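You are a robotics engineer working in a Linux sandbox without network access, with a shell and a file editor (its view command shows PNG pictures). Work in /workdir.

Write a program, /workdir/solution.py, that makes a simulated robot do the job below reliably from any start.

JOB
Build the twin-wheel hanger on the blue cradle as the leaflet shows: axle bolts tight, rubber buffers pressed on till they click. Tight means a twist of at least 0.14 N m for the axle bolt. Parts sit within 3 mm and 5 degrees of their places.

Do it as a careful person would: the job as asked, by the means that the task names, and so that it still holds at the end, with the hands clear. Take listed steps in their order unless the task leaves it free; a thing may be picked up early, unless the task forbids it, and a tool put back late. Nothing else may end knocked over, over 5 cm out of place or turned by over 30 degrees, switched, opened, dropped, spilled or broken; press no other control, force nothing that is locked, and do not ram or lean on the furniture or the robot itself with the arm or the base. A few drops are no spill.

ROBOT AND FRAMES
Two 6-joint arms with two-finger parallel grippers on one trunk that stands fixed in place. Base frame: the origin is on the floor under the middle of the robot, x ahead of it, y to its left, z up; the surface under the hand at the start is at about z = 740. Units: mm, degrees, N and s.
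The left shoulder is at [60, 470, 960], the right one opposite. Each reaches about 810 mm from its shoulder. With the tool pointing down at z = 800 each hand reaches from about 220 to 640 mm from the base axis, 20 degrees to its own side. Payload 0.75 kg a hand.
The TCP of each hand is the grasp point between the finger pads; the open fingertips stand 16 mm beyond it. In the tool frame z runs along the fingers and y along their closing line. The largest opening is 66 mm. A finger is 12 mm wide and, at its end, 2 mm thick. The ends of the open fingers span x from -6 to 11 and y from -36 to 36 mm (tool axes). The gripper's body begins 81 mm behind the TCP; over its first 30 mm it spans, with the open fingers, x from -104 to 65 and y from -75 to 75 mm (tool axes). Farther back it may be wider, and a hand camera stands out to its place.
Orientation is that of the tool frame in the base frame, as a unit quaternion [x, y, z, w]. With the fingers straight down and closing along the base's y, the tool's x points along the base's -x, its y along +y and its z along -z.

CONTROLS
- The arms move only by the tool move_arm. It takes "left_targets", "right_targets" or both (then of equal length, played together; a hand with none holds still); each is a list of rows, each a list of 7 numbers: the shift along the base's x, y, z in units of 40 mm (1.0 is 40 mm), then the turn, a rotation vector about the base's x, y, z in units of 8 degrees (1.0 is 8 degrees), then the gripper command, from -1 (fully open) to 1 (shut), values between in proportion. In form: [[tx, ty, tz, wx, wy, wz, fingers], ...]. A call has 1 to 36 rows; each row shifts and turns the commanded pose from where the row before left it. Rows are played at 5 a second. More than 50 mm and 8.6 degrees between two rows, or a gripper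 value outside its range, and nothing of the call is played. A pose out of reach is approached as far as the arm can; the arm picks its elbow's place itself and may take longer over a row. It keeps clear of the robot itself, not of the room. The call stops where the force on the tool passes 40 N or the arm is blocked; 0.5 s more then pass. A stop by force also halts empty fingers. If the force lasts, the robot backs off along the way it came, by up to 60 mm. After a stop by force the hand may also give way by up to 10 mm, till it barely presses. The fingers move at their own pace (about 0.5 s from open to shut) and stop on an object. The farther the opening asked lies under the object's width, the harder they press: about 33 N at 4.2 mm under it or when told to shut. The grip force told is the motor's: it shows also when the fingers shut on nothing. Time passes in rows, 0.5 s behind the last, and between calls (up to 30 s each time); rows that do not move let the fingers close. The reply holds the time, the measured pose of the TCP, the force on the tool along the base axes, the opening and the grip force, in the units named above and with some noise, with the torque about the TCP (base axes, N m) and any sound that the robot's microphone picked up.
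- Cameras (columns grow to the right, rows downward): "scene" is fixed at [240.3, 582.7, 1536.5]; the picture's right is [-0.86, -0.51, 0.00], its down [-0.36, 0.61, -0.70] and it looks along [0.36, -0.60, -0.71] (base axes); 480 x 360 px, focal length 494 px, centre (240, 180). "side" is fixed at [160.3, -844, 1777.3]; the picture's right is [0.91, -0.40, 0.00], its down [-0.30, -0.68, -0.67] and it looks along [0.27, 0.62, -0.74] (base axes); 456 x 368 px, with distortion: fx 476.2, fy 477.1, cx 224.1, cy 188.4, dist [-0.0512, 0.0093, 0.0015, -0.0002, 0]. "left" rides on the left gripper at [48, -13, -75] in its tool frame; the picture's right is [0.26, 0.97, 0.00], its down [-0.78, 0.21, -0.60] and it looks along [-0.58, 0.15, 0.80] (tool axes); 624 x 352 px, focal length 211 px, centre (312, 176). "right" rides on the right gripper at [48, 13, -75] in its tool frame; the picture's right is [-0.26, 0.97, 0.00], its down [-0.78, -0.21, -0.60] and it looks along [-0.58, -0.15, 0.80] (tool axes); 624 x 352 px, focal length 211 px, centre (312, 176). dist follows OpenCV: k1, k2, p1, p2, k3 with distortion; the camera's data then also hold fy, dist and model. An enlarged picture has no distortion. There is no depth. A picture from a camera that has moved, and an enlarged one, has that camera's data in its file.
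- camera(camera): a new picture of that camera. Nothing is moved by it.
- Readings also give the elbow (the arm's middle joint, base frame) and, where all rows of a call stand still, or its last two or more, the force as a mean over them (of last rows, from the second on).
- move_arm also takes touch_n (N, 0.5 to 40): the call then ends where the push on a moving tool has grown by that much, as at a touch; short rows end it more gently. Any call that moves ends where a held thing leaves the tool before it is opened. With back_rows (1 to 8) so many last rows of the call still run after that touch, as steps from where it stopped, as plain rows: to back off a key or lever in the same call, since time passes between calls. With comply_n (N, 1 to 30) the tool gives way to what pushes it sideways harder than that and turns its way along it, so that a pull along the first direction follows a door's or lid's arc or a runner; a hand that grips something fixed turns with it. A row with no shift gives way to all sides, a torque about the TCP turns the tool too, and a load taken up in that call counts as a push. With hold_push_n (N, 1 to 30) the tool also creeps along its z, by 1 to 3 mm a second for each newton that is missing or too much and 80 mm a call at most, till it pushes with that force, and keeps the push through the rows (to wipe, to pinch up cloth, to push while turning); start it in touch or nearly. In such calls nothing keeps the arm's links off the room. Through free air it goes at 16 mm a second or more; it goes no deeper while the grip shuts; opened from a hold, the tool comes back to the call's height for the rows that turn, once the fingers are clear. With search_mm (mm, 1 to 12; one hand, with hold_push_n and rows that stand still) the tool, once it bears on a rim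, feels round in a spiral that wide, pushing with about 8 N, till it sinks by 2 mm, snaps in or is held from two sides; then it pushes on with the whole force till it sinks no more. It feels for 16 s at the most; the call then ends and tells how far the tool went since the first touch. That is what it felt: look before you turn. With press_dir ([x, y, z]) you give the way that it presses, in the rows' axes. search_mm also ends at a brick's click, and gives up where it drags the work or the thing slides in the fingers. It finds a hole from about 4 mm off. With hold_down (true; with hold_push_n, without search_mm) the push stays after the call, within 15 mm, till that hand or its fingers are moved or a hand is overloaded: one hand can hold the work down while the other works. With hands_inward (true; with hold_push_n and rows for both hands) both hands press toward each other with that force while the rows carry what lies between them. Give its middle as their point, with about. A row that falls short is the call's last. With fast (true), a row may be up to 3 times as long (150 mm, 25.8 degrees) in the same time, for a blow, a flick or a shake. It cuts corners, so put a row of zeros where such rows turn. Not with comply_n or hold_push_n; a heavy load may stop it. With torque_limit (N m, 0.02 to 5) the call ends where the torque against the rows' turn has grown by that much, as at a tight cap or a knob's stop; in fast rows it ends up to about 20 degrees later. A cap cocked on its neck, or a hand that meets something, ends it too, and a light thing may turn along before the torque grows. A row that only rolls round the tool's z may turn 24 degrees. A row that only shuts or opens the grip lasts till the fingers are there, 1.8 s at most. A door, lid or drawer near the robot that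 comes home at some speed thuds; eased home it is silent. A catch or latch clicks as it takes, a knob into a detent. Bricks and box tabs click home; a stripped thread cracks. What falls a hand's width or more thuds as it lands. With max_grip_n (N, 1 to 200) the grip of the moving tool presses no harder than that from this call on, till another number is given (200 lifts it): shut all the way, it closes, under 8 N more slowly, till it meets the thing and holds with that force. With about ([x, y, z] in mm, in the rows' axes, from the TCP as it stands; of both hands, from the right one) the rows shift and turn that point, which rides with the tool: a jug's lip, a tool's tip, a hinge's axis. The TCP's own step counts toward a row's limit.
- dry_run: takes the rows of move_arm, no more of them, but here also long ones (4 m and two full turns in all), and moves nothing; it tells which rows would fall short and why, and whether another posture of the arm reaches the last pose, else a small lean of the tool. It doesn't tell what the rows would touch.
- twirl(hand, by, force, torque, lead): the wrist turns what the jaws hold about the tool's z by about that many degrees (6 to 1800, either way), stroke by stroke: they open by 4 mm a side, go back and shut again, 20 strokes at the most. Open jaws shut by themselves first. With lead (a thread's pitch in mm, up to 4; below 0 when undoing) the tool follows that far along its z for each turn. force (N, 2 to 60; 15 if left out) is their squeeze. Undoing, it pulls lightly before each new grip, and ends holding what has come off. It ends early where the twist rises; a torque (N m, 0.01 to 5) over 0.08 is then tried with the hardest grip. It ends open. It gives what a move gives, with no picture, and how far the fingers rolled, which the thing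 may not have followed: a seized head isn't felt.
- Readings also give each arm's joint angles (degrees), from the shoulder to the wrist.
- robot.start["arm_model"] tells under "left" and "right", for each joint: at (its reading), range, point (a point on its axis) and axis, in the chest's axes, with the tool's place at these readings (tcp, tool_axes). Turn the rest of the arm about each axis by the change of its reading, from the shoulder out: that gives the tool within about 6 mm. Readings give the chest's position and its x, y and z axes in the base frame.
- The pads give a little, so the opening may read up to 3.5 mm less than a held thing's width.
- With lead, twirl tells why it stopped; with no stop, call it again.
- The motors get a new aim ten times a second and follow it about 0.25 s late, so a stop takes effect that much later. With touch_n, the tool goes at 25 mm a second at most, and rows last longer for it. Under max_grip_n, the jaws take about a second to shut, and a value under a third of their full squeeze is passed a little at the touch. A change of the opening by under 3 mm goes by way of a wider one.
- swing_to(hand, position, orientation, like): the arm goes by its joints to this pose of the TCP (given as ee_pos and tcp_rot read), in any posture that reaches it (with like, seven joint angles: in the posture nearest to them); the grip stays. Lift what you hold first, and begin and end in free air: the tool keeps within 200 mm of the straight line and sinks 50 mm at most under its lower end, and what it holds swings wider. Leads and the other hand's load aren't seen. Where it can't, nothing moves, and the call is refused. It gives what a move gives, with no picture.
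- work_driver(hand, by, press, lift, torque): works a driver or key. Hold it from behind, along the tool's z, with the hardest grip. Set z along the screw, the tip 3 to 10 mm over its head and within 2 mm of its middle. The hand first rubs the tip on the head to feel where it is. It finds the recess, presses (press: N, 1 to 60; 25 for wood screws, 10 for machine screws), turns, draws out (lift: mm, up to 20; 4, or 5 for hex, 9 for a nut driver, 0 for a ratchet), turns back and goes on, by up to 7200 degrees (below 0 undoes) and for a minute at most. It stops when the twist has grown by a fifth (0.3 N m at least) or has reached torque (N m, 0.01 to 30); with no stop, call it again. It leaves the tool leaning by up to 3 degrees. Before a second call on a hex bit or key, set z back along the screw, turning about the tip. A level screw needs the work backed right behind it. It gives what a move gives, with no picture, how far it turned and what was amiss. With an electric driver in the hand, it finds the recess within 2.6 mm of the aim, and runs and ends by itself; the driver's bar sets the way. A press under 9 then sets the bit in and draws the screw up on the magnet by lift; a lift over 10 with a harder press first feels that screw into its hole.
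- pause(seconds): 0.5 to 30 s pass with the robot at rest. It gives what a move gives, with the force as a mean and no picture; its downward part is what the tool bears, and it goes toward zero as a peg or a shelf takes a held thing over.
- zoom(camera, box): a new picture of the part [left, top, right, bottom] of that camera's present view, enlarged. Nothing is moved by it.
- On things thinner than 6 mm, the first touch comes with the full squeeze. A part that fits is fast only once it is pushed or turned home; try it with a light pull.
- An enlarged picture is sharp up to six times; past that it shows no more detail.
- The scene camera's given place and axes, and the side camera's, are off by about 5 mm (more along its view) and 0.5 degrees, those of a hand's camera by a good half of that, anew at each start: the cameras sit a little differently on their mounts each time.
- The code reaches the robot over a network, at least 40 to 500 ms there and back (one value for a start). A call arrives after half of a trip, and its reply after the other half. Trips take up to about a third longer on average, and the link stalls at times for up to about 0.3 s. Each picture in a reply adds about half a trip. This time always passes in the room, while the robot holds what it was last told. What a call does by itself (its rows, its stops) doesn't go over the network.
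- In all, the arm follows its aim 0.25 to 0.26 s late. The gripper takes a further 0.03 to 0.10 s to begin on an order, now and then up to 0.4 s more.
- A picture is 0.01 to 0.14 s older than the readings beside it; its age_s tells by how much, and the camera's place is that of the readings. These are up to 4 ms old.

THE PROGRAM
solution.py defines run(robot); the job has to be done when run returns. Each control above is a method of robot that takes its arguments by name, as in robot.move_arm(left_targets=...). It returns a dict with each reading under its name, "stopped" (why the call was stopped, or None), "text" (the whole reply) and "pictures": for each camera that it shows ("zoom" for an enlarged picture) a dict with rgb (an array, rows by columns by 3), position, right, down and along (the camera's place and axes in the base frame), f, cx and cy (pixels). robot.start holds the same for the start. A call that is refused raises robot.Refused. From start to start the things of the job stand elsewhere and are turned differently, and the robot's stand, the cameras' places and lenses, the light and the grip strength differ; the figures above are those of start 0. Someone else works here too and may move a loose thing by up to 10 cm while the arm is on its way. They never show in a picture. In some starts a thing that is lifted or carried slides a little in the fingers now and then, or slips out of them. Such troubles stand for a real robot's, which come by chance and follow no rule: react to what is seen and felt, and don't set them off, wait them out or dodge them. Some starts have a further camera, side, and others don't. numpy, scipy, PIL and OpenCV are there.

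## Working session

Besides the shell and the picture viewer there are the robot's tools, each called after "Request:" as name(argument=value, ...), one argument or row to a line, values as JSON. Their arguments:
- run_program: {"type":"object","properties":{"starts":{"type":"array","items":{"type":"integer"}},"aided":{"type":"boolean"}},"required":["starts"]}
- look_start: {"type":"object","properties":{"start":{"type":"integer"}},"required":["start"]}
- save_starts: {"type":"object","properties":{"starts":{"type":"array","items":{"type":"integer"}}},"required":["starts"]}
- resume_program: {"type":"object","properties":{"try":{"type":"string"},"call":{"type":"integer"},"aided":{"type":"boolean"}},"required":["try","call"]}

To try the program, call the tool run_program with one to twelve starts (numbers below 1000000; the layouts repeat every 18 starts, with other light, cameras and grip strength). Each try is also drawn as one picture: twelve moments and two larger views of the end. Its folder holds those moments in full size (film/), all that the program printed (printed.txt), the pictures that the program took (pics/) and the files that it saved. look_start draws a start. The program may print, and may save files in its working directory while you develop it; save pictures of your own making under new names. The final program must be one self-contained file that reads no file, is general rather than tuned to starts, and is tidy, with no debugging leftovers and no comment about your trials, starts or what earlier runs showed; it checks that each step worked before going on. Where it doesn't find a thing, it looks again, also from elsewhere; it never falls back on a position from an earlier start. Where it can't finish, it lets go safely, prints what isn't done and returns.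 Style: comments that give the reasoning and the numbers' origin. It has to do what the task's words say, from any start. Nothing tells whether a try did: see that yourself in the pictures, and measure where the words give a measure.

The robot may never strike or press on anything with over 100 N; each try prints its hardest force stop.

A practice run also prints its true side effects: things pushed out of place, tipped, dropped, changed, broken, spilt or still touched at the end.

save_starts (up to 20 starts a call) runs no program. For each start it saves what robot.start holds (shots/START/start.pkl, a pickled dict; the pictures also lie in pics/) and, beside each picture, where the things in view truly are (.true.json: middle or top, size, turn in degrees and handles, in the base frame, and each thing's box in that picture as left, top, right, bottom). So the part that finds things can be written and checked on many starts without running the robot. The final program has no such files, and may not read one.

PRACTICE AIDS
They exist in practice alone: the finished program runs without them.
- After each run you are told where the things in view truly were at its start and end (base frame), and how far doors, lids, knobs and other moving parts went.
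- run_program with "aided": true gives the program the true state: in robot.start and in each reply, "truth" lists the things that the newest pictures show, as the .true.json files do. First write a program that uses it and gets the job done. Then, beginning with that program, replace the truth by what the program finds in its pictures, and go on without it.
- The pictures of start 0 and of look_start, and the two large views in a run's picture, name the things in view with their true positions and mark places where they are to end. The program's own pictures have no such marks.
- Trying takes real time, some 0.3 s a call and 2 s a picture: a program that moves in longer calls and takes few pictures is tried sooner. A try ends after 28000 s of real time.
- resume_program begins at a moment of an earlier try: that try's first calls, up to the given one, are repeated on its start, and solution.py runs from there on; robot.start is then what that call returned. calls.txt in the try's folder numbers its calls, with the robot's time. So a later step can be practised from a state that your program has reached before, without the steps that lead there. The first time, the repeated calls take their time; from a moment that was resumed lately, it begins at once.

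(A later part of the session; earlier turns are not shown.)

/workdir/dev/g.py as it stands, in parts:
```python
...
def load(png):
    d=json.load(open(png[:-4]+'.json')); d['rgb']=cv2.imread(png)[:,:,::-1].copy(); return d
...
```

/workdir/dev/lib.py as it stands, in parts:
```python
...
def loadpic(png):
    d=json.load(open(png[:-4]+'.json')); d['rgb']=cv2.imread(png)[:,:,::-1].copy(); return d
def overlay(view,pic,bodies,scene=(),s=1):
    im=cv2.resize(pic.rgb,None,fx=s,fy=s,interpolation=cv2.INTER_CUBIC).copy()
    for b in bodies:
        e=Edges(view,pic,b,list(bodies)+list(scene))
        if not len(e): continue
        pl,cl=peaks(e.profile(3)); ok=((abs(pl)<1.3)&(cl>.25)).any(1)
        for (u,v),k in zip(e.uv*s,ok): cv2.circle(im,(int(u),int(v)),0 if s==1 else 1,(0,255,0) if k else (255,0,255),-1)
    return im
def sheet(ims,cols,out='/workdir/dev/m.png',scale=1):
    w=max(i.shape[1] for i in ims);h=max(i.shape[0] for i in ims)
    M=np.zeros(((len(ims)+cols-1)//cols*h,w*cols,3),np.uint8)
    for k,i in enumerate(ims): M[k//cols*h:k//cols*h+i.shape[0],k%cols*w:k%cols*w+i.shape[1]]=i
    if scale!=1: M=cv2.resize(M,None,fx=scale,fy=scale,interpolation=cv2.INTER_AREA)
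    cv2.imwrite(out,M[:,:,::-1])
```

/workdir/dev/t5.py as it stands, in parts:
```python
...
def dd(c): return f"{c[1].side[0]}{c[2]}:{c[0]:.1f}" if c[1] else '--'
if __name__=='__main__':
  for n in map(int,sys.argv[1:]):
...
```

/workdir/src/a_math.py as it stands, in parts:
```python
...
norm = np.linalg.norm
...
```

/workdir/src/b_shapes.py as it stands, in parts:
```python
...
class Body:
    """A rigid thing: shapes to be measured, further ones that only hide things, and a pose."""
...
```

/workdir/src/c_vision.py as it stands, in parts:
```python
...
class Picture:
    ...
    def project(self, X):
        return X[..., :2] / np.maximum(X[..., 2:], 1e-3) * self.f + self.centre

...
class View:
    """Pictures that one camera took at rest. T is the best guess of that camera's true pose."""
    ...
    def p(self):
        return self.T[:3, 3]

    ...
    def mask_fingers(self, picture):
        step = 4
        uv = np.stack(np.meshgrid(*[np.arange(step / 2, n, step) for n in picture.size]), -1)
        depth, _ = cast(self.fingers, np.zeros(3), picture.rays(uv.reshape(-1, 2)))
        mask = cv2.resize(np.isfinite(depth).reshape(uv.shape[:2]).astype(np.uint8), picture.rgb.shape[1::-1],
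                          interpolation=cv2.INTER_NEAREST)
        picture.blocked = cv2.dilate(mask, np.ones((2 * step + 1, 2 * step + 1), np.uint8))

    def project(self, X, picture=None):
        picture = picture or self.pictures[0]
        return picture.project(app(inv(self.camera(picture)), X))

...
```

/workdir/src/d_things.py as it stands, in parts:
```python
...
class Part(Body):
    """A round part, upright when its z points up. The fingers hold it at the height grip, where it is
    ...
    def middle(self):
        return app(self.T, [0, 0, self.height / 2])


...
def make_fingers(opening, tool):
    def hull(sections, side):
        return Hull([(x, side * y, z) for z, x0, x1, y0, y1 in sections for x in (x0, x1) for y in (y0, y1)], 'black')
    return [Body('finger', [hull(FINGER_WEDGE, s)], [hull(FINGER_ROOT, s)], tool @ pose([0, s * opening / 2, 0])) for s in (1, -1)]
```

```bash
cd /workdir; cat src/g_plan.py src/h_bench.py; cat dev/dbg.py dev/x.py dev/lib.py dev/build.py
```

```text
# ----------------------------------------------------------------------------------------------
# Choosing an arm and a grip. With the tool upright an arm doesn't reach the axles, so the tool leans.
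# ----------------------------------------------------------------------------------------------

FORK_GRIP, FORK_WIDTH = np.array([-6.0, AXLE_Y, FORK_TOP - 2]), 26.0      # near the frame's centre of weight in x
TIP = np.array([np.mean(TIP_X), 0, TIP_Z])
ROOM = 7.0          # each finger's room at the side of a thing that it goes down to
HOVER = 35.0        # the height over a grip or a seat from which the hand looks


@lru_cache
def hand_points(opening):
    """Points on the fingers, and on the gripper's body as the task gives it, in the tool's frame."""
    (z0, *tip), (z1, *root) = FINGER_WEDGE
    fingers = []
    for z in (16, 13, 10, 6, 2, -3, -9, -16, -24, -34, -46, -58):
        x0, x1, y0, y1 = np.add(tip, np.subtract(root, tip) * (z - z0) / (z1 - z0))
        fingers += [(x, s * (y + opening / 2), z) for x in np.linspace(x0, x1, 4) for y in (y0, y1) for s in (1, -1)]
    return np.array(fingers), np.array(list(product(np.linspace(-104, 65, 8), np.linspace(-75, 75, 7), (-81, -111))))


def pad_point(lean, below):
    """The middle of the finger's level chord at the height below over its lowest corner, in the tool's frame."""
    lean = wrap(lean, 180)
    down = np.array([np.sin(lean * RAD), np.cos(lean * RAD)])
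    (z0, a0, b0, *_), (z1, a1, b1, *_) = FINGER_WEDGE
    corners = np.array([(a1, z1), (a0, z0), (b0, z0), (b1, z1)])
    depth = corners @ down - (corners @ down).max() + below
    ends = [p + (q - p) * d / (d - e) for p, q, d, e in zip(corners, corners[1:], depth, depth[1:]) if (d > 0) != (e > 0)]
    x, z = np.mean(ends, axis=0)
    return np.array([x, 0, z])


def grips(thing, T):
    """Ways to grip a thing that has this pose: a key, which is the same for grips that hold it alike, the
    width between the fingers, and tool poses, each with a cost for being askew."""
    tilt = angle(T[:3, 2], UP)
    lying = 45 < tilt < 135

    def placed(point, pad, turns, skews=(0,)):
        """A lying part swings round between the closing fingers, so they may come down on it askew."""
        turns = [(skew, rz(skew) @ T[:3, :3] @ R) for R in turns for skew in skews]
        return [((skew / 14) ** 2 + (R[2, 1] / 0.22) ** 2, pose(app(T, point) - R @ pad, R)) for skew, R in turns if R[2, 2] < -0.5]

    for lean in (lean for lean in range(-175, 180, 5) if abs(abs(lean) - tilt) < 60):       # against the thing's axis
        if not isinstance(thing, Part):
            for side, spin in product((1, -1), (0, 180)):
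                yield (lean, (side, spin)), FORK_WIDTH, placed(FORK_GRIP * [1, side, 1], pad_point(lean, 7), [tool_axes(spin, lean)])
        elif not lying:
            yield (lean, 'top'), thing.width, placed(thing.grip * UP, pad_point(lean, thing.below), [tool_axes(a, lean) for a in range(0, 360, 6)])
        else:
            turns = [tool_axes(heading(T[2, :2]) + side + roll, lean) for side in (0, 180) for roll in (0, 12, -12)]
            yield (lean, 'top'), thing.width, placed(thing.grip * UP, TIP - [0, 0, 4], turns, (0, 15, -15))
            if thing.name == 'bolt' and lean % 10 == 0:
                yield (lean, 'shank'), 8.0, placed(22 * UP, TIP - [0, 0, 3], turns, (0, 20, -20))
    if thing.name == 'bolt' and lying:      # the head is pinched like a coin, with the fingertips just clear of the shank
        turns = [T[:3, :3].T @ tool_axes(heading(T[:3, 2]) + side, lean) for side in (90, -90) for lean in range(-55, 60, 5)]
        yield (90, 'pinch'), 11.5, placed(thing.grip * UP, TIP + [0, 0, 4.5], turns, (0, 12, -12, 24, -24))


def raised(T, height):
    return pose(height * UP) @ T


def allowed(q):
    return (q > LOWEST).all() and (q < HIGHEST).all()


def strain(arm, T):
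    """How awkward a tool pose is; infinite if it, or the one over it, is out of reach."""
    q = arm.joints(T)
    if not (allowed(q) and allowed(arm.joints(raised(T, 70)))):
        return np.inf
    sight = angle(T[:3, :3] @ ([0, 0, 12] - arm.mount[:3, 3]), -UP)        # a flat view tells little about distance
    return ((max(55 - q[2], 0) / 14) ** 2 + (max(q[1] - 63, 0) / 4) ** 2 + (max(28 - q[4], 0) / 10) ** 2
            + (q[3] / 70) ** 2 + 0.5 * (q[5] / 160) ** 8 + (angle(T[:3, 2], -UP) / 35) ** 2 + (sight / 50) ** 4)


class Room:
    """What the hand has to keep clear of: the bench, the known things and the leaflet.

    The leaflet stands behind the cradle and behind every part, and leans back by 30 degrees or more."""

    def __init__(self, bodies, leaflet):
        self.bodies, self.leaflet = bodies, leaflet

    def gap(self, X, without=None):
        near = [b.gap(X) for b in self.bodies if b is not without and b.T is not None and not b.held]
        height = X[:, 2] - BENCH
        return min(height.min(), ((self.leaflet - X[:, 0]) * np.cos(30 * RAD) + height * np.sin(30 * RAD)).min(), *near)

    def crowding(self, T, opening, thing):
        """A cost for a hand that comes close to other things; infinite if it meets them."""
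        fingers, body = (self.gap(app(T, X), thing) for X in hand_points(opening))
        return np.inf if fingers < -2.1 or body < 5 else (max(2.5 - fingers, 0) / 2) ** 2 + (max(20 - body, 0) / 10) ** 2

    def easiest(self, arm, poses, width, thing):
        """The best of some tool poses: its cost, the pose and the opening to go down with."""
        best = np.inf, None, None
        for cost, T in sorted(((strain(arm, T) + askew, T) for askew, T in poses), key=lambda pair: pair[0]):
            for room, dearer in ((ROOM, 0), (3, 1.5)):
                if cost + dearer < best[0]:
                    total = cost + dearer + self.crowding(T, min(width + 2 * room, FULLY_OPEN), thing)
                    best = min(best, (total, T, min(width + 2 * room, FULLY_OPEN)), key=lambda option: option[0])
        return best

    def reaches(self, arms, thing, T, keys=None):
        """For each arm and kind of grip that can hold the thing in this pose, the easiest way to."""
        found = {(arm, key): (*self.easiest(arm, poses, width, thing), width)
                 for key, width, poses in grips(thing, T) for arm in arms if keys is None or (arm, key) in keys}
        return {key: way for key, way in found.items() if way[0] < np.inf}


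def best_carry(here, there):
    """The cheapest grip that serves at both ends: its cost, arm and key."""
    return min(((here[k][0] + there[k][0] + 2 * (k[1][1] == 'pinch'), *k) for k in here if k in there),
               key=lambda carry: carry[0], default=(np.inf, None, None))


# ----------------------------------------------------------------------------------------------
# The bench: what is known to lie where, going about over it, and searching it
# ----------------------------------------------------------------------------------------------

# Poses from which the hands' cameras together show the whole bench: for each arm three rows (y), and in
# each row three places (x, lean). The middle one of the first row shows the cradle.
LOOKOUT_ROWS, LOOKOUT_PLACES = dict(left=(260, 110, 400), right=(-170, -330, -20)), ((420, 5), (330, -5), (500, 15))
CARRY_HEIGHT = BENCH + 72       # clears a bolt that stands in the hanger, the tallest thing at 63 mm
FOUND = 0.6                     # the share of a thing's outline that has to lie on edges


class Bench:
    def __init__(self, robot):
        self.arms = [Arm(robot, side) for side in SIDES]
        self.cradle, self.frame, self.board = make_cradle(), make_frame(), make_board()
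        self.loose, self.built = [], []      # the parts that were found, and what is already on the cradle

    @property
    def known(self):
        return [b for b in dict.fromkeys([self.cradle, self.frame, self.board, *self.built, *self.loose]) if b.T is not None]

    def room(self, *things):
        behind = [app(thing.T, thing.corners)[:, 0].max() + 12 for thing in things if thing]
        return Room(self.known, max([(self.cradle.p[0] if self.cradle.T is not None else 550) + 95, *behind]))

    # ---- going about ----

    def park_pose(self, arm):
        return pose([320, 470 * SIDES[arm.side], 1000], tool_axes(0, 0))

    def park(self, arm):
        if norm(arm.T[:3, 3] - self.park_pose(arm)[:3, 3]) > 40:
            self.travel(arm, self.park_pose(arm))

    def use(self, arm):
        for other in self.arms:
            if other is not arm:
                self.park(other)

    def travel(self, arm, goal, opening=None):
        """Straight up, across by the joints and straight down. Where the way across would dip or swing out
        toward the leaflet, it is taken higher or nearer to the shoulder."""
        points = np.vstack([*hand_points(FULLY_OPEN), *([app(arm.in_hand, arm.part.corners)] if arm.part else [])])
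        reach = max(app(T, points)[:, 0].max() - (app(T, points)[:, 2].min() - BENCH) / 2 for T in (arm.T, goal))
        room = Room([], max(self.room().leaflet, reach))
        for higher, nearer in product((0, 40, 90), (0, 25, 50)):
            up, over = (raised(T, max(CARRY_HEIGHT + higher - app(T, points)[:, 2].min(), 0)) for T in (arm.T, goal))
            a, b = (np.clip(arm.joints(T), LOWEST, HIGHEST) for T in (up, over))
            fold = nearer * np.array([0, -0.8, 1, 0, 0, 0])
            across = [a + (b - a) * s + fold * np.sin(np.pi * s) for s in np.linspace(0, 1, 21)]
            clouds = [app(arm.local @ arm.model(q), points) for q in across]
            if all(X[:, 2].min() > CARRY_HEIGHT - 8 and room.gap(X) > 0 for X in clouds):
                break
        arm.follow(np.clip([*arm.line(up), *across, *arm.line(goal, over)], LOWEST - 3, HIGHEST + 1), 30 if arm.part else 45, opening=opening)

    # ---- looking about ----

    def orient(self, arm, view):
        """Corrects the arm's idea of where it is by the cradle in this view; tells if that could be done."""
        start = view.T = arm.model(view.q) @ arm.mount
        freedom = Freedom(view, arm.camera_doubt(view.q))
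        share, count = fit(view, [self.cradle], [freedom], self.known)[self.cradle]
        if share < FOUND or count < 40:
            view.T, freedom.doubt = start, arm.camera_doubt(view.q)
        arm.believe(view, freedom.doubt)
        return view.T is not start

    def lookouts(self, arms, near=None):
        """Takes the arms to one lookout after another, the nearest to a place first, and gives their views."""
        places = [(arm, x, LOOKOUT_ROWS[arm.side][row], lean) for row in range(3) for arm in arms for x, lean in LOOKOUT_PLACES]
        if near is not None:
            places.sort(key=lambda place: np.hypot(place[1] + 70 + 4 * place[3] - near[0], (place[2] - near[1]) / 2))
        for arm, x, y, lean in places:
            self.use(arm)
            self.travel(arm, pose([x, y, 1000], tool_axes(-15 * SIDES[arm.side], lean)), FULLY_OPEN)
            yield arm, arm.look()

    def begin(self):
        """Parks the arms, and has each find its camera's mount, the bench's grey and the cradle."""
        for arm in self.arms:
            arm.swing(arm.joints(self.park_pose(arm)))
        for arm in self.arms:
            for _, view in self.lookouts([arm]):
                if arm.grey is None:
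                    arm.find_mount(view)
                    t, seen = bench_map(view, BENCH)
                    arm.grey = view.grey = np.median(t[seen], axis=0)
                if self.cradle.T is None:
                    best = matches(view, self.cradle, BENCH + CRADLE_TOP, [0], [])[:1]
                    self.cradle.T = pose([*best[0][1][:2], BENCH]) if best else None
                if self.cradle.T is not None and self.orient(arm, view):
                    self.scan(arm, view)
                    break
                if arm is self.arms[0]:
                    self.cradle.T = None
            else:
                raise Trouble('the cradle is not to be found')

    def missing(self):
        names = [thing.name for thing in (self.frame, self.board) if thing.T is None]
        return names + [name for name in PART_NAMES if sum(part.name == name for part in self.loose + self.built) < 2]

    def search(self, names, near=None):
        """Looks round till these things are all found."""
        wanted = lambda: set(names) & set(self.missing())
        if wanted():
            for arm, view in self.lookouts(self.arms if 'frame' in wanted() else self.arms[::-1], near):
                self.orient(arm, view)
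                self.scan(arm, view)
                if not wanted():
                    break

    def scan(self, arm, view):
        """Tries the guesses that a view gives for all that is missing."""
        for name in ('frame', 'board', *PART_NAMES):
            if name not in self.missing() or (name in ON_BOARD and self.board.T is None):
                continue
            if name == 'frame':
                guesses = matches(view, self.frame, BENCH + 18, range(0, 360, 10), self.known)[:1]
            elif name == 'board':
                guesses = matches(view, self.board, BENCH + 20, range(-90, 90, 10), self.known)[:1]
            elif name == 'bolt':
                guesses = specks(view, self.known)[:8]
            else:
                guesses = matches(view, Part(name), BENCH + 16, [0], self.known if name == 'wheel' else self.built[1:] + self.loose)[:4]
            for score, place, yaw in guesses:
                if name in self.missing() and (name == 'bolt' or score > 0.48):
                    close = copy(view)
                    close.pictures = view.pictures[:1]
                    arm.enlarge(close, place, 125 if name in ('frame', 'board') else 45)
                    if name == 'frame':
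                        self.identify_frame(close, place, yaw)
                    elif name == 'board':
                        self.identify_board(close, place, yaw)
                    else:
                        self.identify_part(close, place, name)

    def identify_frame(self, view, place, yaw):
        self.frame.T = pose([*place[:2], BENCH + 10], rz(yaw))        # it lies on a wooden rest, not always level
        share, count = fit(view, [self.frame], [Freedom(self.frame, [6, 6, 5, 4, 4, 4])], self.known)[self.frame]
        if share < FOUND or count < 200:
            self.frame.T = None

    def identify_board(self, view, place, yaw):
        """The board is the same both ways round; the parts on it tell its ends apart."""
        options = []
        for turn in (yaw, yaw + 180):
            board = make_board()
            board.T, parts = pose([*place[:2], BENCH], rz(turn)), [Part(name) for name in ON_BOARD for _ in BOARD_ROWS]
            for part, y in zip(parts, BOARD_ROWS * 3):
                part.T = board.T @ pose([ON_BOARD[part.name][0], y, ON_BOARD[part.name][1]])
            fit(view, [board, *parts], [Freedom([board, *parts], [5, 5, 1, 0, 0, 4])], self.known)
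            found = fit(view, [board, *parts], [Freedom(part, [1, 1, 0, 0, 0, 0]) for part in parts], self.known, coarse=False)
            if found[board][0] > FOUND and min(count for _, count in found.values()) > 8:
                options.append((sum(share for share, _ in found.values()), board.T, [part for part in parts if found[part][0] > FOUND]))
        if options:
            _, self.board.T, parts = max(options, key=lambda option: option[0])
            self.loose += [part for part in parts if all(norm(part.p - other.p) > 10 for other in self.loose)]

    def floor(self, place):
        """The height of what lies under a place."""
        return 1e4 - min(cast([b for b in self.known if not b.held], place * [1, 1, 0] + 1e4 * UP, -UP[None])[0][0], 1e4 - BENCH)

    def identify_part(self, view, place, name):
        """Fits the part in each way that it can rest."""
        part, options = Part(name), []
        for _ in range(3):
            place = view.p + (place - view.p) * (self.floor(place) + min(part.height / 2, 9) - view.p[2]) / (place[2] - view.p[2])
        for tilt in part.rests:
            for yaw in range(0, 360, 30) if 0 < tilt < 180 else [0]:
                part.T = pose([*place[:2], self.floor(place)]) @ part.resting(tilt, yaw)
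                freedom = Freedom(part, [3.5, 3.5, 1, 0, 0, 12], pose(part.middle))
                share, count = fit(view, [part], [freedom], self.known)[part]
                options.append((share * (count > 30), part.T))
        share, part.T = max(options, key=lambda option: option[0])
        if share > self.enough(view, part) and all(norm(part.middle - other.middle) > 12 for other in self.loose + self.built[1:]):
            self.loose.append(part)

    def enough(self, view, part):
        return 0.7


# ---- dev only ----
import pickle,time,traceback
LOG=[]
class Spy:
    def __init__(s,r): s.r=r; s.n=0; s.start=r.start; s.Refused=r.Refused; s.truth=None; s.time=0
    def __getattr__(s,name):
        def call(**k):
            s.n+=1; o=getattr(s.r,name)(**k); s.time=o.get('time',s.time)
            for p in o.get('pictures',{}).values(): p['call']=s.n
            if o.get('truth'): s.truth=o['truth']; LOG.append(dict(kind='truth',n=s.n,truth=o['truth']))
            if name=='move_arm' or name=='pause':
                t=o['text']; sd='left' if 'left_targets' in k else 'right'
                LOG.append(dict(kind='move',n=s.n,side=sd,text=t,time=o['time'],pos=o[sd+'_ee_pos'],rot=o[sd+'_tcp_rot'],F=o[sd+'_wrist_force'],M=o[sd+'_moment'],w=o[sd+'_gripper_width'],stopped=o['stopped']))
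            return o
        return call
_pinit=Picture.__init__
def _p(self,d): _pinit(self,d); self.call=d.get('call')
Picture.__init__=_p
_fit=fit
def _bd(b): return dict(name=b.name,T=b.T.copy(),held=b.held)
def fit(views,bodies,freedoms,scene=(),coarse=True):
    import sys
    v=views[0] if isinstance(views,list) else views; before=[b.T.copy() for b in bodies]; T0=v.T.copy()
    r=_fit(views,bodies,freedoms,scene,coarse)
    LOG.append(dict(kind='fit',by=sys._getframe(1).f_code.co_name,n=SPY.n,calls=[p.call for p in v.pictures],T=v.T.copy(),T0=T0,fingers=[f.T.copy() for f in v.fingers],before=before,
        bodies=[_bd(b) for b in bodies],scene=[_bd(b) for b in scene if b not in bodies],res=[r[b] for b in bodies],moved=[f.moved for f in freedoms],sd=[np.sqrt(np.diag(f.doubt)) for f in freedoms],grey=getattr(v,'grey',None)))
    return r
_play=Arm.play
def _pl(self,*a,**k):
    import sys
    try: return _play(self,*a,**k)
    finally: LOG.append(dict(kind='play',by=sys._getframe(1).f_code.co_name+'<'+sys._getframe(2).f_code.co_name,n=SPY.n,side=self.side,T=self.T,q=self.q.copy(),aim=self.aim,way=self.way.copy(),part=None if self.part is None else self.part.T.copy(),w=self.width))
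Arm.play=_pl
def dump(J):
    A=[{k:(v.copy() if hasattr(v,'copy') else v) for k,v in a.__dict__.items() if k not in('robot','part')} for a in J.arms]
    return dict(arms=A,fixed=[b.T for b in (J.cradle,J.frame,J.board)],loose=[_bd(b) for b in J.loose],built=[_bd(b) for b in J.built],extra=pickle.dumps(getattr(J,'done',None)))
def restore(J,S):
    for a,d in zip(J.arms,S['arms']): a.__dict__.update(d)
    for b,T in zip((J.cradle,J.frame,J.board),S['fixed']): b.T=T
    def mk(d):
        if d['name']=='frame': return J.frame
        p=Part(d['name']); p.T=d['T']; return p
    J.loose=[mk(d) for d in S['loose']]; J.built=[mk(d) for d in S['built']]; J.done=pickle.loads(S['extra'])
def mark(J,name): LOG.append(dict(kind='mark',name=name,n=SPY.n,time=SPY.time,state=dump(J)))
def run(robot):
    global SPY
    SPY=Spy(robot); np.set_printoptions(precision=1,suppress=True,linewidth=200); t=time.time()
    try: dev(SPY)
    except Exception: print(traceback.format_exc()[-900:])
    finally:
        pickle.dump(LOG,open('log.pkl','wb')); print('calls',SPY.n,'sim',round(SPY.time),'real',round(time.time()-t))
def dev(robot):
    import os
    print(os.path.exists('/workdir/runs/011_start9/log.pkl'))
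    Bench.enough=lambda s,v,p: 2 if p.name=='bolt' else .7
    J=Bench(robot); J.begin()
    for i,(arm,view) in zip(range(5),J.lookouts(J.arms[::-1])):
        if i==0: continue
        J.orient(arm,view); J.scan(arm,view)
    mark(J,'end'); print(J.missing())
import glob as _g
for _f in sorted(_g.glob('/workdir/src/[a-y]_*.py')): exec(compile(open(_f).read(),_f,'exec'))
import json,pickle,glob,sys,time
np.set_printoptions(precision=2,suppress=True,linewidth=200)
def loadpic(png):
    d=json.load(open(png[:-4]+'.json')); d['rgb']=cv2.imread(png)[:,:,::-1].copy(); return d
def overlay(view,pic,bodies,scene=(),s=1):
    im=cv2.resize(pic.rgb,None,fx=s,fy=s,interpolation=cv2.INTER_CUBIC).copy()
    for b in bodies:
        e=Edges(view,pic,b,list(bodies)+list(scene))
        if not len(e): continue
        pl,cl=peaks(e.profile(3)); ok=((abs(pl)<1.3)&(cl>.25)).any(1)
        for (u,v),k in zip(e.uv*s,ok): cv2.circle(im,(int(u),int(v)),0 if s==1 else 1,(0,255,0) if k else (255,0,255),-1)
    return im
def sheet(ims,cols,out='/workdir/dev/m.png',scale=1):
    w=max(i.shape[1] for i in ims);h=max(i.shape[0] for i in ims)
    M=np.zeros(((len(ims)+cols-1)//cols*h,w*cols,3),np.uint8)
    for k,i in enumerate(ims): M[k//cols*h:k//cols*h+i.shape[0],k%cols*w:k%cols*w+i.shape[1]]=i
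    if scale!=1: M=cv2.resize(M,None,fx=scale,fy=scale,interpolation=cv2.INTER_AREA)
    cv2.imwrite(out,M[:,:,::-1])
import sys,glob
parts=[open(f).read() for f in sorted(glob.glob('/workdir/src/[a-z]_*.py'))]+[open('/workdir/dev/'+f).read() for f in sys.argv[1:]]
open('/workdir/solution.py','w').write(''.join(parts))
compile(''.join(parts),'s','exec')
```

```bash
cd /workdir; ls runs/ | tail -20; ls runs/012_start3; cat > dev/an14.py <<'E'
exec(open('/workdir/dev/lib.py').read())
L=pickle.load(open('/workdir/runs/012_start3/log.pkl','rb'))
t=[e for e in L if e['kind']=='truth'][0]['truth']
print(type(t)); 
for x in (t if isinstance(t,list) else list(t.items()))[:40]: print(str(x)[:230])
E
python3 dev/an14.py | head -50
```

```text
010_start2
010_start3
010_start4
010_start5
010_start6
010_start7
010_start8
011_start9
012_start1
012_start10
012_start11
012_start12
012_start13
012_start14
012_start15
012_start16
012_start3
012_start6
012_start8
012_start9
calls.txt
film
film.png
log.pkl
pics
printed.txt
solution.py
<class 'list'>
{'name': 'hanger frame', 'centre': [494.0, 213.0, 766.0], 'size': [236.0, 163.0, 28.0], 'yaw': -18.0, 'tilt': 0, 'foot_top_z': [752.0, 780.0]}
{'name': 'nylon wheel', 'centre': [313.0, 0.0, 749.0], 'size': [56.0, 56.0, 18.0], 'yaw': -154.0, 'tilt': 0, 'foot_top_z': [740.0, 758.0]}
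{'name': 'brass bush', 'centre': [508.0, -252.0, 773.0], 'size': [22.0, 22.0, 27.0], 'yaw': -93.0, 'tilt': 0, 'foot_top_z': [760.0, 787.0]}
{'name': 'axle washer', 'centre': [458.0, -249.0, 770.0], 'size': [22.0, 22.0, 2.0], 'yaw': -93.0, 'tilt': 0, 'foot_top_z': [769.0, 771.0]}
{'name': 'nylon wheel', 'centre': [309.0, -369.0, 749.0], 'size': [56.0, 56.0, 18.0], 'yaw': -146.0, 'tilt': 0, 'foot_top_z': [740.0, 758.0]}
{'name': 'brass bush', 'centre': [505.0, -304.0, 773.0], 'size': [22.0, 22.0, 27.0], 'yaw': -93.0, 'tilt': 0, 'foot_top_z': [760.0, 787.0]}
{'name': 'axle washer', 'centre': [455.0, -301.0, 770.0], 'size': [22.0, 22.0, 2.0], 'yaw': -93.0, 'tilt': 0, 'foot_top_z': [769.0, 771.0]}
{'name': 'axle bolt', 'centre': [494.0, -192.0, 747.0], 'size': [22.0, 19.0, 42.0], 'yaw': -95.0, 'tilt': 80, 'foot_top_z': [729.0, 765.0]}
{'name': 'rubber buffer', 'centre': [408.0, -246.0, 769.0], 'size': [18.0, 18.0, 19.0], 'yaw': -93.0, 'tilt': 0, 'foot_top_z': [760.0, 779.0]}
{'name': 'axle bolt', 'centre': [608.0, -166.0, 747.0], 'size': [22.0, 19.0, 42.0], 'yaw': 102.0, 'tilt': 80, 'foot_top_z': [734.0, 761.0]}
{'name': 'rubber buffer', 'centre': [405.0, -298.0, 769.0], 'size': [18.0, 18.0, 19.0], 'yaw': -93.0, 'tilt': 0, 'foot_top_z': [760.0, 779.0]}
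{'name': 'anti-jump disc', 'centre': [345.0, 480.0, 749.0], 'size': [34.0, 34.0, 18.0], 'yaw': -90.0, 'tilt': 0, 'foot_top_z': [740.0, 758.0]}
{'name': 'anti-jump disc', 'centre': [360.0, 400.0, 749.0], 'size': [34.0, 34.0, 18.0], 'yaw': -90.0, 'tilt': 0, 'foot_top_z': [740.0, 758.0]}
{'name': 'floor guide', 'centre': [460.0, 475.0, 757.0], 'size': [24.0, 44.0, 34.0], 'yaw': -102.0, 'tilt': 0, 'foot_top_z': [740.0, 774.0]}
{'name': 'wax pot', 'centre': [460.0, 385.0, 763.0], 'size': [31.0, 31.0, 46.0], 'yaw': -90.0, 'tilt': 0, 'foot_top_z': [740.0, 786.0]}
{'name': 'coil spring', 'centre': [345.0, -480.0, 751.0], 'size': [46.0, 22.0, 22.0], 'yaw': -95.0, 'tilt': 0, 'foot_top_z': [740.0, 762.0]}
```

```bash
cd /workdir; cat > dev/an14.py <<'E'
exec(open('/workdir/dev/lib.py').read())
from collections import defaultdict
NM={'nylon wheel':'wheel','brass bush':'bush','axle washer':'washer','axle bolt':'bolt','rubber buffer':'buffer'}
def truths(L):
    all_=[]
    for e in L:
        if e['kind']=='truth':
            for t in e['truth']:
                if not any(o['name']==t['name'] and norm(np.subtract(o['centre'],t['centre']))<6 for o in all_): all_.append(t)
    return all_
if __name__=='__main__':
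  want=sys.argv[1]
  for s in (1,3,6,8,9,10,11,12,13,14,15,16):
    L=pickle.load(open(f'/workdir/runs/012_start{s}/log.pkl','rb')); TT=truths(L)
    cr=[t for t in TT if 'cradle' in t['name']][0]; st=[e for e in L if e['kind']=='mark'][-1]['state']
    off=np.array(cr['centre'][:2])-st['fixed'][0][:2,3]
    G=defaultdict(list)
    for e in L:
        if e['kind']=='fit' and e['by']=='identify_part' and e['bodies'][0]['name']==want: G[tuple(e['calls'])].append(e)
    out=[]
    for c,es in G.items():
        e=max(es,key=lambda e:e['res'][0][0]*(e['res'][0][1]>30)); p=Part(want); p.T=e['bodies'][0]['T']
        m=p.middle[:2]+off; t=min(TT,key=lambda t:norm(np.array(t['centre'][:2])-m))
        d=norm(np.array(t['centre'][:2])-m)
        out.append(f"{c[-1]}:{NM.get(t['name'],t['name'][:9]) if d<30 else '-'}({d:.0f}) {e['res'][0][0]:.2f}/{e['res'][0][1]}")
    print(s,'|'.join(out))
E
python3 dev/an14.py wheel; echo; python3 dev/an14.py bolt
```

```text
Traceback (most recent call last):
  File "/workdir/dev/an14.py", line 15, in <module>
    cr=[t for t in TT if 'cradle' in t['name']][0]; st=[e for e in L if e['kind']=='mark'][-1]['state']
       ~~~~~~~~~~~~~~~~~~~~~~~~~~~~~~~~~~~~~~~~^^^
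IndexError: list index out of range
Traceback (most recent call last):
  File "/workdir/dev/an14.py", line 15, in <module>
    cr=[t for t in TT if 'cradle' in t['name']][0]; st=[e for e in L if e['kind']=='mark'][-1]['state']
       ~~~~~~~~~~~~~~~~~~~~~~~~~~~~~~~~~~~~~~~~^^^
IndexError: list index out of range
```

```bash
cd /workdir; cat dev/g.py | head -40; python3 - <<'E'
import pickle
L=pickle.load(open('/workdir/runs/012_start3/log.pkl','rb'))
print({t['name'] for e in L if e['kind']=='truth' for t in e['truth']})
E
```

```text
import numpy as np, cv2, json, glob, pickle
def load(png):
    d=json.load(open(png[:-4]+'.json')); d['rgb']=cv2.imread(png)[:,:,::-1].copy(); return d
def Rm(p): return np.array([p['right'],p['down'],p['along']],float).T
def ray(p,uv):
    uv=np.atleast_2d(np.array(uv,float))
    fy=p.get('fy',p['f'])
    if 'dist' in p:
        n=cv2.undistortPoints(uv[:,None],np.array([[p['f'],0,p['cx']],[0,fy,p['cy']],[0,0,1.]]),np.array(p['dist'],float))[:,0]
    else: n=np.c_[(uv[:,0]-p['cx'])/p['f'],(uv[:,1]-p['cy'])/fy]
    return np.c_[n,np.ones(len(n))]@Rm(p).T
def onz(p,uv,z):
    r=ray(p,uv);o=np.array(p['position'],float);return o+r*((z-o[2])/r[:,2])[:,None]
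def proj(p,X):
    c=(np.atleast_2d(X)-np.array(p['position']))@Rm(p)
    x=c[:,0]/c[:,2];y=c[:,1]/c[:,2]
    if 'dist' in p:
        k1,k2,p1,p2,k3=p['dist'];r2=x*x+y*y;k=1+k1*r2+k2*r2**2+k3*r2**3
        x,y=x*k+2*p1*x*y+p2*(r2+2*x*x),y*k+p1*(r2+2*y*y)+2*p2*x*y
    return np.c_[x*p['f']+p['cx'],y*p.get('fy',p['f'])+p['cy']]
def ortho(p,z,x0=200,x1=800,y0=-500,y1=560,res=1.5):
    xs=np.arange(x1,x0,-res);ys=np.arange(y1,y0,-res)
    X,Y=np.meshgrid(xs,ys,indexing='ij')
    uv=proj(p,np.c_[X.ravel(),Y.ravel(),np.full(X.size,z)]).astype(np.float32).reshape(*X.shape,2)
    return cv2.remap(p['rgb'],uv[...,0]-.5,uv[...,1]-.5,cv2.INTER_CUBIC)
def truth(s):
    T={}
    for f in glob.glob(f'/workdir/shots/{s}/pics/*.true.json'):
        for t in json.load(open(f))['things']: T[(t['name'],tuple(t['centre']))]=t
    return list(T.values())
{'nylon guide', 'axle board', 'wax pot', 'frame rest', 'nylon wheel', 'brass bush', 'coil spring', 'latch bar', 'axle bolt', 'hanger frame', 'anti-jump disc', 'floor guide', 'rubber buffer', 'axle washer'}
```

```bash
cd /workdir; sed -i "s/cr=\[t for t in TT if 'cradle' in t\['name'\]\]\[0\]/cr=[t for t in TT if t['name']=='axle board'][0]/; s/st\['fixed'\]\[0\]\[:2,3\]/st['fixed'][2][:2,3]/" dev/an14.py; python3 dev/an14.py wheel; echo; python3 dev/an14.py bolt
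```

```text
1 17:-(228) 0.27/119|31:wheel(1) 1.00/106|32:wheel(2) 0.74/114
3 13:-(237) 0.17/116|14:-(306) 0.24/94|15:-(318) 0.23/91|42:wheel(2) 0.58/112|43:wheel(7) 0.36/108|62:-(241) 0.18/115|69:wheel(3) 0.56/101|70:-(237) 0.23/106
6 13:-(181) 0.18/114|14:-(216) 0.14/105|28:wheel(0) 1.00/68|29:-(97) 0.23/117|40:wheel(1) 0.64/121|51:-(223) 0.25/103|52:-(98) 0.22/129
8 10:-(302) 0.19/109|11:-(240) 0.20/119|21:-(119) 0.26/111|33:wheel(1) 1.00/103|34:wheel(2) 0.79/115
9 18:-(98) 0.24/123|19:-(267) 0.25/109|31:wheel(0) 0.50/111|32:wheel(2) 0.76/111|33:-(106) 0.24/111|44:-(97) 0.16/131|45:-(266) 0.25/101|57:-(200) 0.22/123|63:-(201) 0.25/109
10 6:wheel(2) 0.71/109|7:-(249) 0.20/116|21:wheel(1) 0.64/114|36:wheel(3) 0.52/118
11 11:-(268) 0.20/123|18:-(270) 0.28/114|31:wheel(4) 0.48/114|32:wheel(2) 0.90/105|33:-(270) 0.28/102|45:-(271) 0.24/124|56:-(267) 0.23/110|66:-(270) 0.25/102
12 20:-(141) 0.27/111|34:wheel(3) 0.74/118|35:wheel(1) 0.56/108|70:wheel(2) 0.64/118
13 7:-(197) 0.20/117|18:-(146) 0.22/113|31:wheel(2) 0.96/113|32:wheel(3) 0.63/115|56:-(198) 0.22/106
14 20:wheel(2) 0.83/108|34:wheel(2) 0.66/106|83:wheel(4) 0.61/114
15 32:wheel(2) 0.84/116|33:wheel(19) 0.48/77|62:wheel(2) 0.85/110
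16 10:wheel(2) 0.75/85|21:-(135) 0.26/117|22:-(268) 0.35/99|35:wheel(3) 0.75/111

1 7:anti-jump(17) 0.20/100|8:wax pot(6) 0.31/120|9:bolt(11) 0.40/43|10:-(182) 0.53/124|11:-(47) 0.43/109|18:bolt(2) 0.55/144|19:wheel(24) 0.41/86|20:nylon gui(8) 0.41/109|21:-(300) 0.60/117|22:nylon gui(6) 0.37/109|23:-(93) 0.46/114|24:-(292) 0.75/118|25:-(254) 0.46/114|33:bolt(3) 0.58/161|34:-(105) 0.56/62|35:-(109) 0.36/108|36:bolt(8) 0.44/143|37:-(84) 0.38/40|38:nylon gui(8) 0.38/80|39:coil spri(3) 0.64/96|40:nylon gui(10) 0.42/108|43:-(125) 0.41/112|44:-(159) 0.37/81|45:-(95) 0.43/94|46:-(205) 0.35/113|50:bolt(11) 0.43/46|51:-(151) 0.36/130|52:-(287) 0.48/63|53:-(246) 0.63/116|56:-(87) 0.22/118|57:-(153) 0.38/122|58:-(224) 0.50/110|59:-(59) 0.25/133|60:floor gui(10) 0.55/123|61:anti-jump(5) 0.27/119|62:floor gui(27) 0.38/69|63:anti-jump(4) 0.28/119
3 16:-(41) 0.31/100|17:floor gui(11) 0.51/103|18:-(106) 0.41/124|19:-(112) 0.41/80|20:-(43) 0.30/83|21:washer(17) 0.37/81|22:-(33) 0.40/68|23:-(62) 0.29/129|30:-(123) 0.46/115|31:bolt(12) 0.35/127|32:-(82) 0.41/103|33:-(64) 0.45/73|34:nylon gui(8) 0.36/99|35:nylon gui(7) 0.43/90|36:bolt(3) 0.52/135|37:-(133) 0.39/69|44:-(112) 0.53/95|45:bolt(1) 0.59/105|46:nylon gui(6) 0.35/115|47:bolt(3) 0.56/144|48:nylon gui(6) 0.43/83|49:coil spri(8) 0.63/106|52:-(128) 0.40/89|53:bolt(4) 0.45/125|54:-(68) 0.44/98|55:-(231) 0.31/115|56:-(259) 0.53/66|57:-(126) 0.38/133|58:-(168) 0.62/137|63:-(221) 0.48/84|64:floor gui(8) 0.51/110|65:hanger fr(24) 0.39/89|66:-(32) 0.51/75|71:-(40) 0.33/129|72:-(105) 0.45/115|73:anti-jump(2) 0.27/128|74:anti-jump(5) 0.27/126|75:-(97) 0.39/72
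6 15:-(31) 0.29/66|16:-(75) 0.50/56|17:anti-jump(5) 0.28/79|18:-(113) 0.25/117|19:axle boar(6) 0.48/44|20:-(47) 0.53/55|21:wax pot(15) 0.33/99|22:-(120) 0.49/90|30:-(80) 0.33/52|31:-(76) 0.65/55|32:-(62) 0.52/85|33:bolt(1) 0.65/117|34:-(54) 0.51/122|35:nylon gui(8) 0.47/98|41:-(62) 0.35/80|42:bolt(1) 0.63/114|43:-(75) 0.23/124|44:nylon gui(7) 0.51/67|45:-(98) 0.34/107|46:-(119) 0.45/121|47:coil spri(3) 0.62/117|48:-(58) 0.42/100|53:bolt(1) 0.58/120|54:-(66) 0.44/107|55:-(135) 0.66/117|56:-(75) 0.33/91|57:bolt(1) 0.63/134|58:-(67) 0.42/137|59:-(81) 0.56/124|60:-(57) 0.42/102|64:anti-jump(9) 0.23/83|65:wax pot(10) 0.36/129|66:-(102) 0.62/91|67:anti-jump(7) 0.21/97|68:-(80) 0.52/73|71:-(120) 0.74/42|72:floor gui(5) 0.37/76|73:-(91) 0.51/70|74:-(51) 0.36/146|75:-(49) 0.31/36
8 12:bolt(7) 0.57/99|13:-(81) 0.34/111|14:-(155) 0.37/142|15:frame res(26) 0.34/119|22:-(84) 0.41/116|23:nylon gui(8) 0.40/118|24:nylon gui(4) 0.39/89|25:-(103) 0.41/111|26:-(114) 0.37/71|27:-(199) 0.58/108|28:-(94) 0.46/118|35:bolt(2) 0.51/63|36:-(77) 0.40/93|37:-(106) 0.49/75|38:wheel(26) 0.40/99|39:coil spri(0) 0.65/100|40:nylon gui(9) 0.44/82|41:-(85) 0.42/109|42:wheel(27) 0.28/79|45:-(79) 0.40/94|46:bolt(2) 0.62/115|47:bolt(3) 0.61/121|48:-(128) 0.39/95|49:-(77) 0.57/61|53:-(86) 0.37/109|54:-(81) 0.39/161|55:floor gui(10) 0.55/122|56:-(99) 0.34/122|57:-(117) 0.07/121|61:hanger fr(20) 0.44/102|62:anti-jump(2) 0.24/111|63:anti-jump(9) 0.26/127
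9 7:floor gui(11) 0.52/109|8:-(255) 0.48/66|9:-(123) 0.47/99|10:wax pot(6) 0.35/117|11:-(184) 0.48/112|12:-(146) 0.58/119|20:bolt(4) 0.68/106|21:-(130) 0.40/115|22:-(127) 0.40/113|23:-(138) 0.54/114|24:-(91) 0.38/98|25:-(62) 0.40/129|34:bolt(3) 0.55/121|35:bolt(4) 0.70/116|36:nylon gui(12) 0.34/126|37:coil spri(3) 0.61/92|38:buffer(23) 0.33/70|39:-(201) 0.45/118|40:nylon gui(6) 0.40/125|41:-(185) 0.56/55|46:bolt(4) 0.60/142|47:-(124) 0.32/100|48:-(160) 0.44/115|49:-(64) 0.34/93|50:-(61) 0.41/132|51:-(139) 0.34/95|52:-(236) 0.47/116|53:-(291) 0.24/117|58:floor gui(11) 0.54/107|59:-(130) 0.49/117|60:-(41) 0.37/100|64:-(49) 0.50/109|65:-(65) 0.39/119|66:anti-jump(4) 0.27/91|67:-(110) 0.63/54|68:anti-jump(4) 0.29/126
10 8:-(128) 0.34/134|9:-(79) 0.37/114|10:-(217) 0.42/113|11:-(87) 0.48/126|12:-(311) 0.55/121|13:anti-jump(8) 0.26/76|14:anti-jump(11) 0.28/96|15:-(168) 0.50/120|24:-(92) 0.43/101|25:bolt(2) 0.56/124|26:coil spri(4) 0.57/94|27:nylon gui(7) 0.37/133|28:-(92) 0.46/105|29:nylon gui(8) 0.37/118|30:bolt(16) 0.42/114|31:-(114) 0.44/111|37:nylon gui(9) 0.50/62|38:bolt(7) 0.57/115|39:coil spri(3) 0.58/130|40:-(114) 0.40/105|41:bolt(1) 0.51/82|44:bolt(2) 0.67/137|45:-(188) 0.48/100|46:-(140) 0.23/109|47:-(115) 0.44/95|48:-(128) 0.38/125|49:nylon gui(22) 0.24/67|50:-(242) 0.47/126|51:bolt(0) 0.64/131|55:-(125) 0.29/157|56:-(78) 0.36/122|57:anti-jump(7) 0.26/72|58:-(87) 0.53/105|59:-(170) 0.38/122|60:-(36) 0.33/120|61:-(336) 0.55/118|62:-(46) 0.41/51|66:anti-jump(10) 0.30/109|67:hanger fr(16) 0.49/78|68:-(84) 0.51/113|69:-(73) 0.20/136
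11 12:-(124) 0.41/116|21:-(122) 0.48/110|22:nylon gui(7) 0.43/91|23:bolt(3) 0.56/128|24:nylon gui(3) 0.42/89|25:-(93) 0.54/116|26:-(276) 0.45/110|35:bolt(7) 0.50/141|36:bolt(4) 0.57/122|37:-(63) 0.38/107|38:coil spri(6) 0.60/72|39:nylon gui(7) 0.41/116|40:-(118) 0.36/80|41:nylon gui(4) 0.41/66|42:-(83) 0.56/81|47:-(119) 0.48/119|48:-(295) 0.36/95|49:-(123) 0.49/79|50:-(336) 0.67/117|51:-(99) 0.36/97|52:-(93) 0.55/98|57:-(73) 0.40/136|58:anti-jump(24) 0.21/86|59:-(56) 0.46/92|60:-(246) 0.39/69|61:floor gui(9) 0.59/116|62:hanger fr(23) 0.45/125|67:floor gui(5) 0.32/114|68:anti-jump(5) 0.30/128|69:anti-jump(4) 0.23/143|70:-(241) 0.48/103|71:frame res(22) 0.42/125
12 7:wax pot(5) 0.26/96|8:-(44) 0.28/96|9:-(158) 0.51/78|10:-(152) 0.48/114|11:-(261) 0.36/84|12:-(210) 0.46/114|13:-(35) 0.41/49|14:-(40) 0.34/125|22:bolt(18) 0.58/104|23:-(212) 0.27/101|24:-(108) 0.38/118|25:-(110) 0.40/80|26:-(190) 0.27/113|27:-(146) 0.35/135|28:nylon gui(7) 0.40/127|29:nylon gui(6) 0.35/113|37:coil spri(5) 0.56/117|38:-(76) 0.42/107|39:-(157) 0.38/99|40:nylon gui(6) 0.42/101|41:bolt(19) 0.36/114|42:wheel(25) 0.35/99|43:nylon gui(7) 0.37/133|44:bolt(3) 0.57/141|48:-(151) 0.32/98|49:-(88) 0.37/126|50:bolt(13) 0.49/136|51:-(180) 0.66/104|52:-(227) 0.45/124|53:-(215) 0.35/122|54:-(275) 0.47/121|55:-(203) 0.38/80|60:-(32) 0.21/112|61:-(149) 0.42/108|62:-(69) 0.35/74|63:-(209) 0.46/114|64:-(211) 0.33/119|65:-(34) 0.33/159|66:-(262) 0.38/84|67:-(168) 0.45/84|72:-(32) 0.20/131|73:-(217) 0.42/113|74:anti-jump(5) 0.27/109
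13 8:wax pot(8) 0.27/115|9:-(45) 0.42/112|10:hanger fr(27) 0.33/96|11:-(135) 0.48/117|12:-(174) 0.53/112|19:-(231) 0.48/99|20:-(111) 0.41/78|21:bolt(4) 0.61/153|22:-(113) 0.51/95|23:nylon gui(6) 0.35/120|24:nylon gui(7) 0.40/101|25:-(79) 0.28/86|26:-(79) 0.42/66|33:-(83) 0.34/76|34:bolt(3) 0.63/94|35:-(102) 0.62/65|36:-(66) 0.46/87|37:bolt(5) 0.63/137|38:-(132) 0.41/83|39:coil spri(4) 0.62/117|40:nylon gui(3) 0.46/68|43:bolt(4) 0.54/140|44:bolt(2) 0.64/125|45:-(118) 0.42/113|46:-(256) 0.55/66|47:-(82) 0.08/62|51:wax pot(5) 0.31/118|52:-(46) 0.41/111|53:-(36) 0.33/135|57:bolt(23) 0.42/77|58:frame res(24) 0.41/140|59:-(101) 0.34/38|60:-(76) 0.32/98|61:floor gui(12) 0.35/123|62:hanger fr(28) 0.38/120|63:anti-jump(7) 0.25/126|64:anti-jump(6) 0.22/139
14 7:-(62) 0.34/80|8:wax pot(5) 0.26/97|9:-(295) 0.46/112|10:-(129) 0.23/126|11:-(188) 0.40/116|12:-(240) 0.48/141|13:washer(13) 0.33/111|14:-(246) 0.43/105|21:-(32) 0.38/144|22:-(41) 0.36/137|23:nylon gui(12) 0.36/129|24:bolt(1) 0.71/114|25:-(112) 0.43/90|26:-(54) 0.44/135|27:nylon gui(7) 0.39/137|28:-(48) 0.41/133|41:coil spri(3) 0.64/122|42:nylon gui(5) 0.39/148|43:bolt(17) 0.62/82|44:-(158) 0.48/117|45:nylon gui(6) 0.37/137|46:bolt(2) 0.55/121|47:-(115) 0.26/121|48:-(110) 0.39/100|59:-(124) 0.28/101|60:-(170) 0.38/87|61:-(44) 0.38/131|62:bolt(1) 0.69/128|63:-(237) 0.62/115|64:-(215) 0.49/80|65:-(115) 0.35/104|74:wax pot(13) 0.24/87|75:-(54) 0.25/110|76:-(229) 0.53/143|77:-(199) 0.36/112|78:-(243) 0.41/116|89:anti-jump(15) 0.28/109|90:-(67) 0.69/42|91:frame res(30) 0.39/92|92:-(243) 0.48/120|93:-(56) 0.25/138
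15 7:wax pot(14) 0.29/115|8:wheel(24) 0.44/73|9:-(269) 0.46/128|10:-(368) 0.58/86|11:buffer(26) 0.37/90|12:anti-jump(4) 0.30/69|13:-(66) 0.29/42|14:wax pot(27) 0.47/77|20:bolt(2) 0.64/121|21:-(115) 0.45/97|22:-(258) 0.49/79|23:wheel(27) 0.36/84|24:-(91) 0.54/135|25:-(192) 0.29/105|26:nylon gui(8) 0.39/118|27:nylon gui(10) 0.37/135|34:nylon gui(9) 0.40/146|35:-(111) 0.43/120|36:bolt(1) 0.61/107|37:coil spri(2) 0.60/140|38:nylon gui(6) 0.39/133|39:wheel(23) 0.30/76|42:-(134) 0.44/118|43:-(149) 0.32/101|44:-(206) 0.38/97|45:-(200) 0.35/82|46:-(329) 0.52/126|47:-(143) 0.38/113|48:-(203) 0.47/108|49:-(253) 0.48/130|53:wax pot(27) 0.30/122|54:-(365) 0.47/109|55:-(69) 0.27/88|56:-(36) 0.49/35|57:-(355) 0.55/112|58:bolt(3) 0.63/82|59:-(83) 0.51/75|63:bolt(17) 0.30/100|64:-(34) 0.31/132|65:-(269) 0.51/124|66:-(46) 0.41/135|67:wax pot(11) 0.42/66|68:wheel(26) 0.29/76|69:anti-jump(4) 0.31/119
16 11:-(121) 0.45/125|12:-(285) 0.39/108|13:-(216) 0.45/109|14:-(306) 0.50/113|15:-(311) 0.41/116|23:-(123) 0.49/103|24:-(34) 0.39/56|25:nylon gui(12) 0.38/102|26:nylon gui(15) 0.41/73|27:frame res(7) 0.40/68|28:-(92) 0.48/116|29:bolt(16) 0.48/85|30:bolt(21) 0.32/56|36:-(102) 0.53/100|37:-(76) 0.59/46|38:nylon gui(3) 0.45/66|39:coil spri(8) 0.57/77|40:bolt(9) 0.53/118|41:bolt(7) 0.61/125|42:-(80) 0.55/107|45:-(115) 0.48/100|46:-(147) 0.43/113|47:-(136) 0.50/92|48:-(98) 0.48/88|49:-(94) 0.49/81|50:-(211) 0.40/114|51:-(239) 0.64/103|52:-(33) 0.33/96|57:floor gui(8) 0.58/110|58:-(44) 0.29/109|61:-(53) 0.38/71|62:-(54) 0.49/81|63:anti-jump(4) 0.37/126|64:anti-jump(8) 0.21/126
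```

```bash
cd /workdir; cat >> dev/lib.py <<'E'
def mkbody(d):
    n=d['name']; b={'cradle':make_cradle,'frame':make_frame,'board':make_board}.get(n,lambda:Part(n))(); b.T=d['T'].copy(); b.held=d.get('held',False); return b
def picof(run,call):
    f=glob.glob(f'{run}/pics/{call:03d}_*.png'); return Picture(loadpic(f[0]))
def viewof(run,e):
    ps=[picof(run,c) for c in e['calls']]; v=View(ps[0],e['T'].copy()); v.pictures=ps; v.grey=e['grey']
    v.fingers=[Body('finger',f.shapes,f.hiding,T) for f,T in zip(make_fingers(0,np.eye(4)),e['fingers'])]
    for p in ps:
        if v.fingers: v.mask_fingers(p)
    return v
def crop(im,uv,r,size=200):
    u,v=map(int,uv); r=int(r); p=cv2.copyMakeBorder(im,r,r,r,r,cv2.BORDER_CONSTANT); u=min(max(u,0),im.shape[1]); v=min(max(v,0),im.shape[0])
    return cv2.resize(p[v:v+2*r,u:u+2*r],(size,size),interpolation=cv2.INTER_AREA if 2*r>size else cv2.INTER_CUBIC)
def label(im,t): 
    im=im.copy(); cv2.putText(im,str(t),(2,11),0,.4,(255,255,0),1); return im
def loadlog(run): return pickle.load(open(run+'/log.pkl','rb'))
E
cat > dev/an15.py <<'E'
exec(open('/workdir/dev/lib.py').read())
ims=[]
for s,c in ((3,42),(3,43),(9,31),(11,31),(12,35),(1,31),(14,34),(15,33)):
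    run=f'/workdir/runs/012_start{s}'; L=loadlog(run)
    e=[e for e in L if e['kind']=='fit' and e['by']=='identify_part' and e['calls'][-1]==c][0]
    v=viewof(run,e); b=mkbody(e['bodies'][0]); p=v.pictures[-1]
    ims.append(label(crop(overlay(v,p,[b],[mkbody(d) for d in e['scene']]),v.project(b.middle,p),150,300),f'{s}/{c}'))
sheet(ims,4)
E
python3 dev/an15.py
```

```text
Traceback (most recent call last):
  File "/workdir/dev/an15.py", line 6, in <module>
    v=viewof(run,e); b=mkbody(e['bodies'][0]); p=v.pictures[-1]
  File "<string>", line 26, in viewof
  File "<string>", line 24, in picof
IndexError: list index out of range
```

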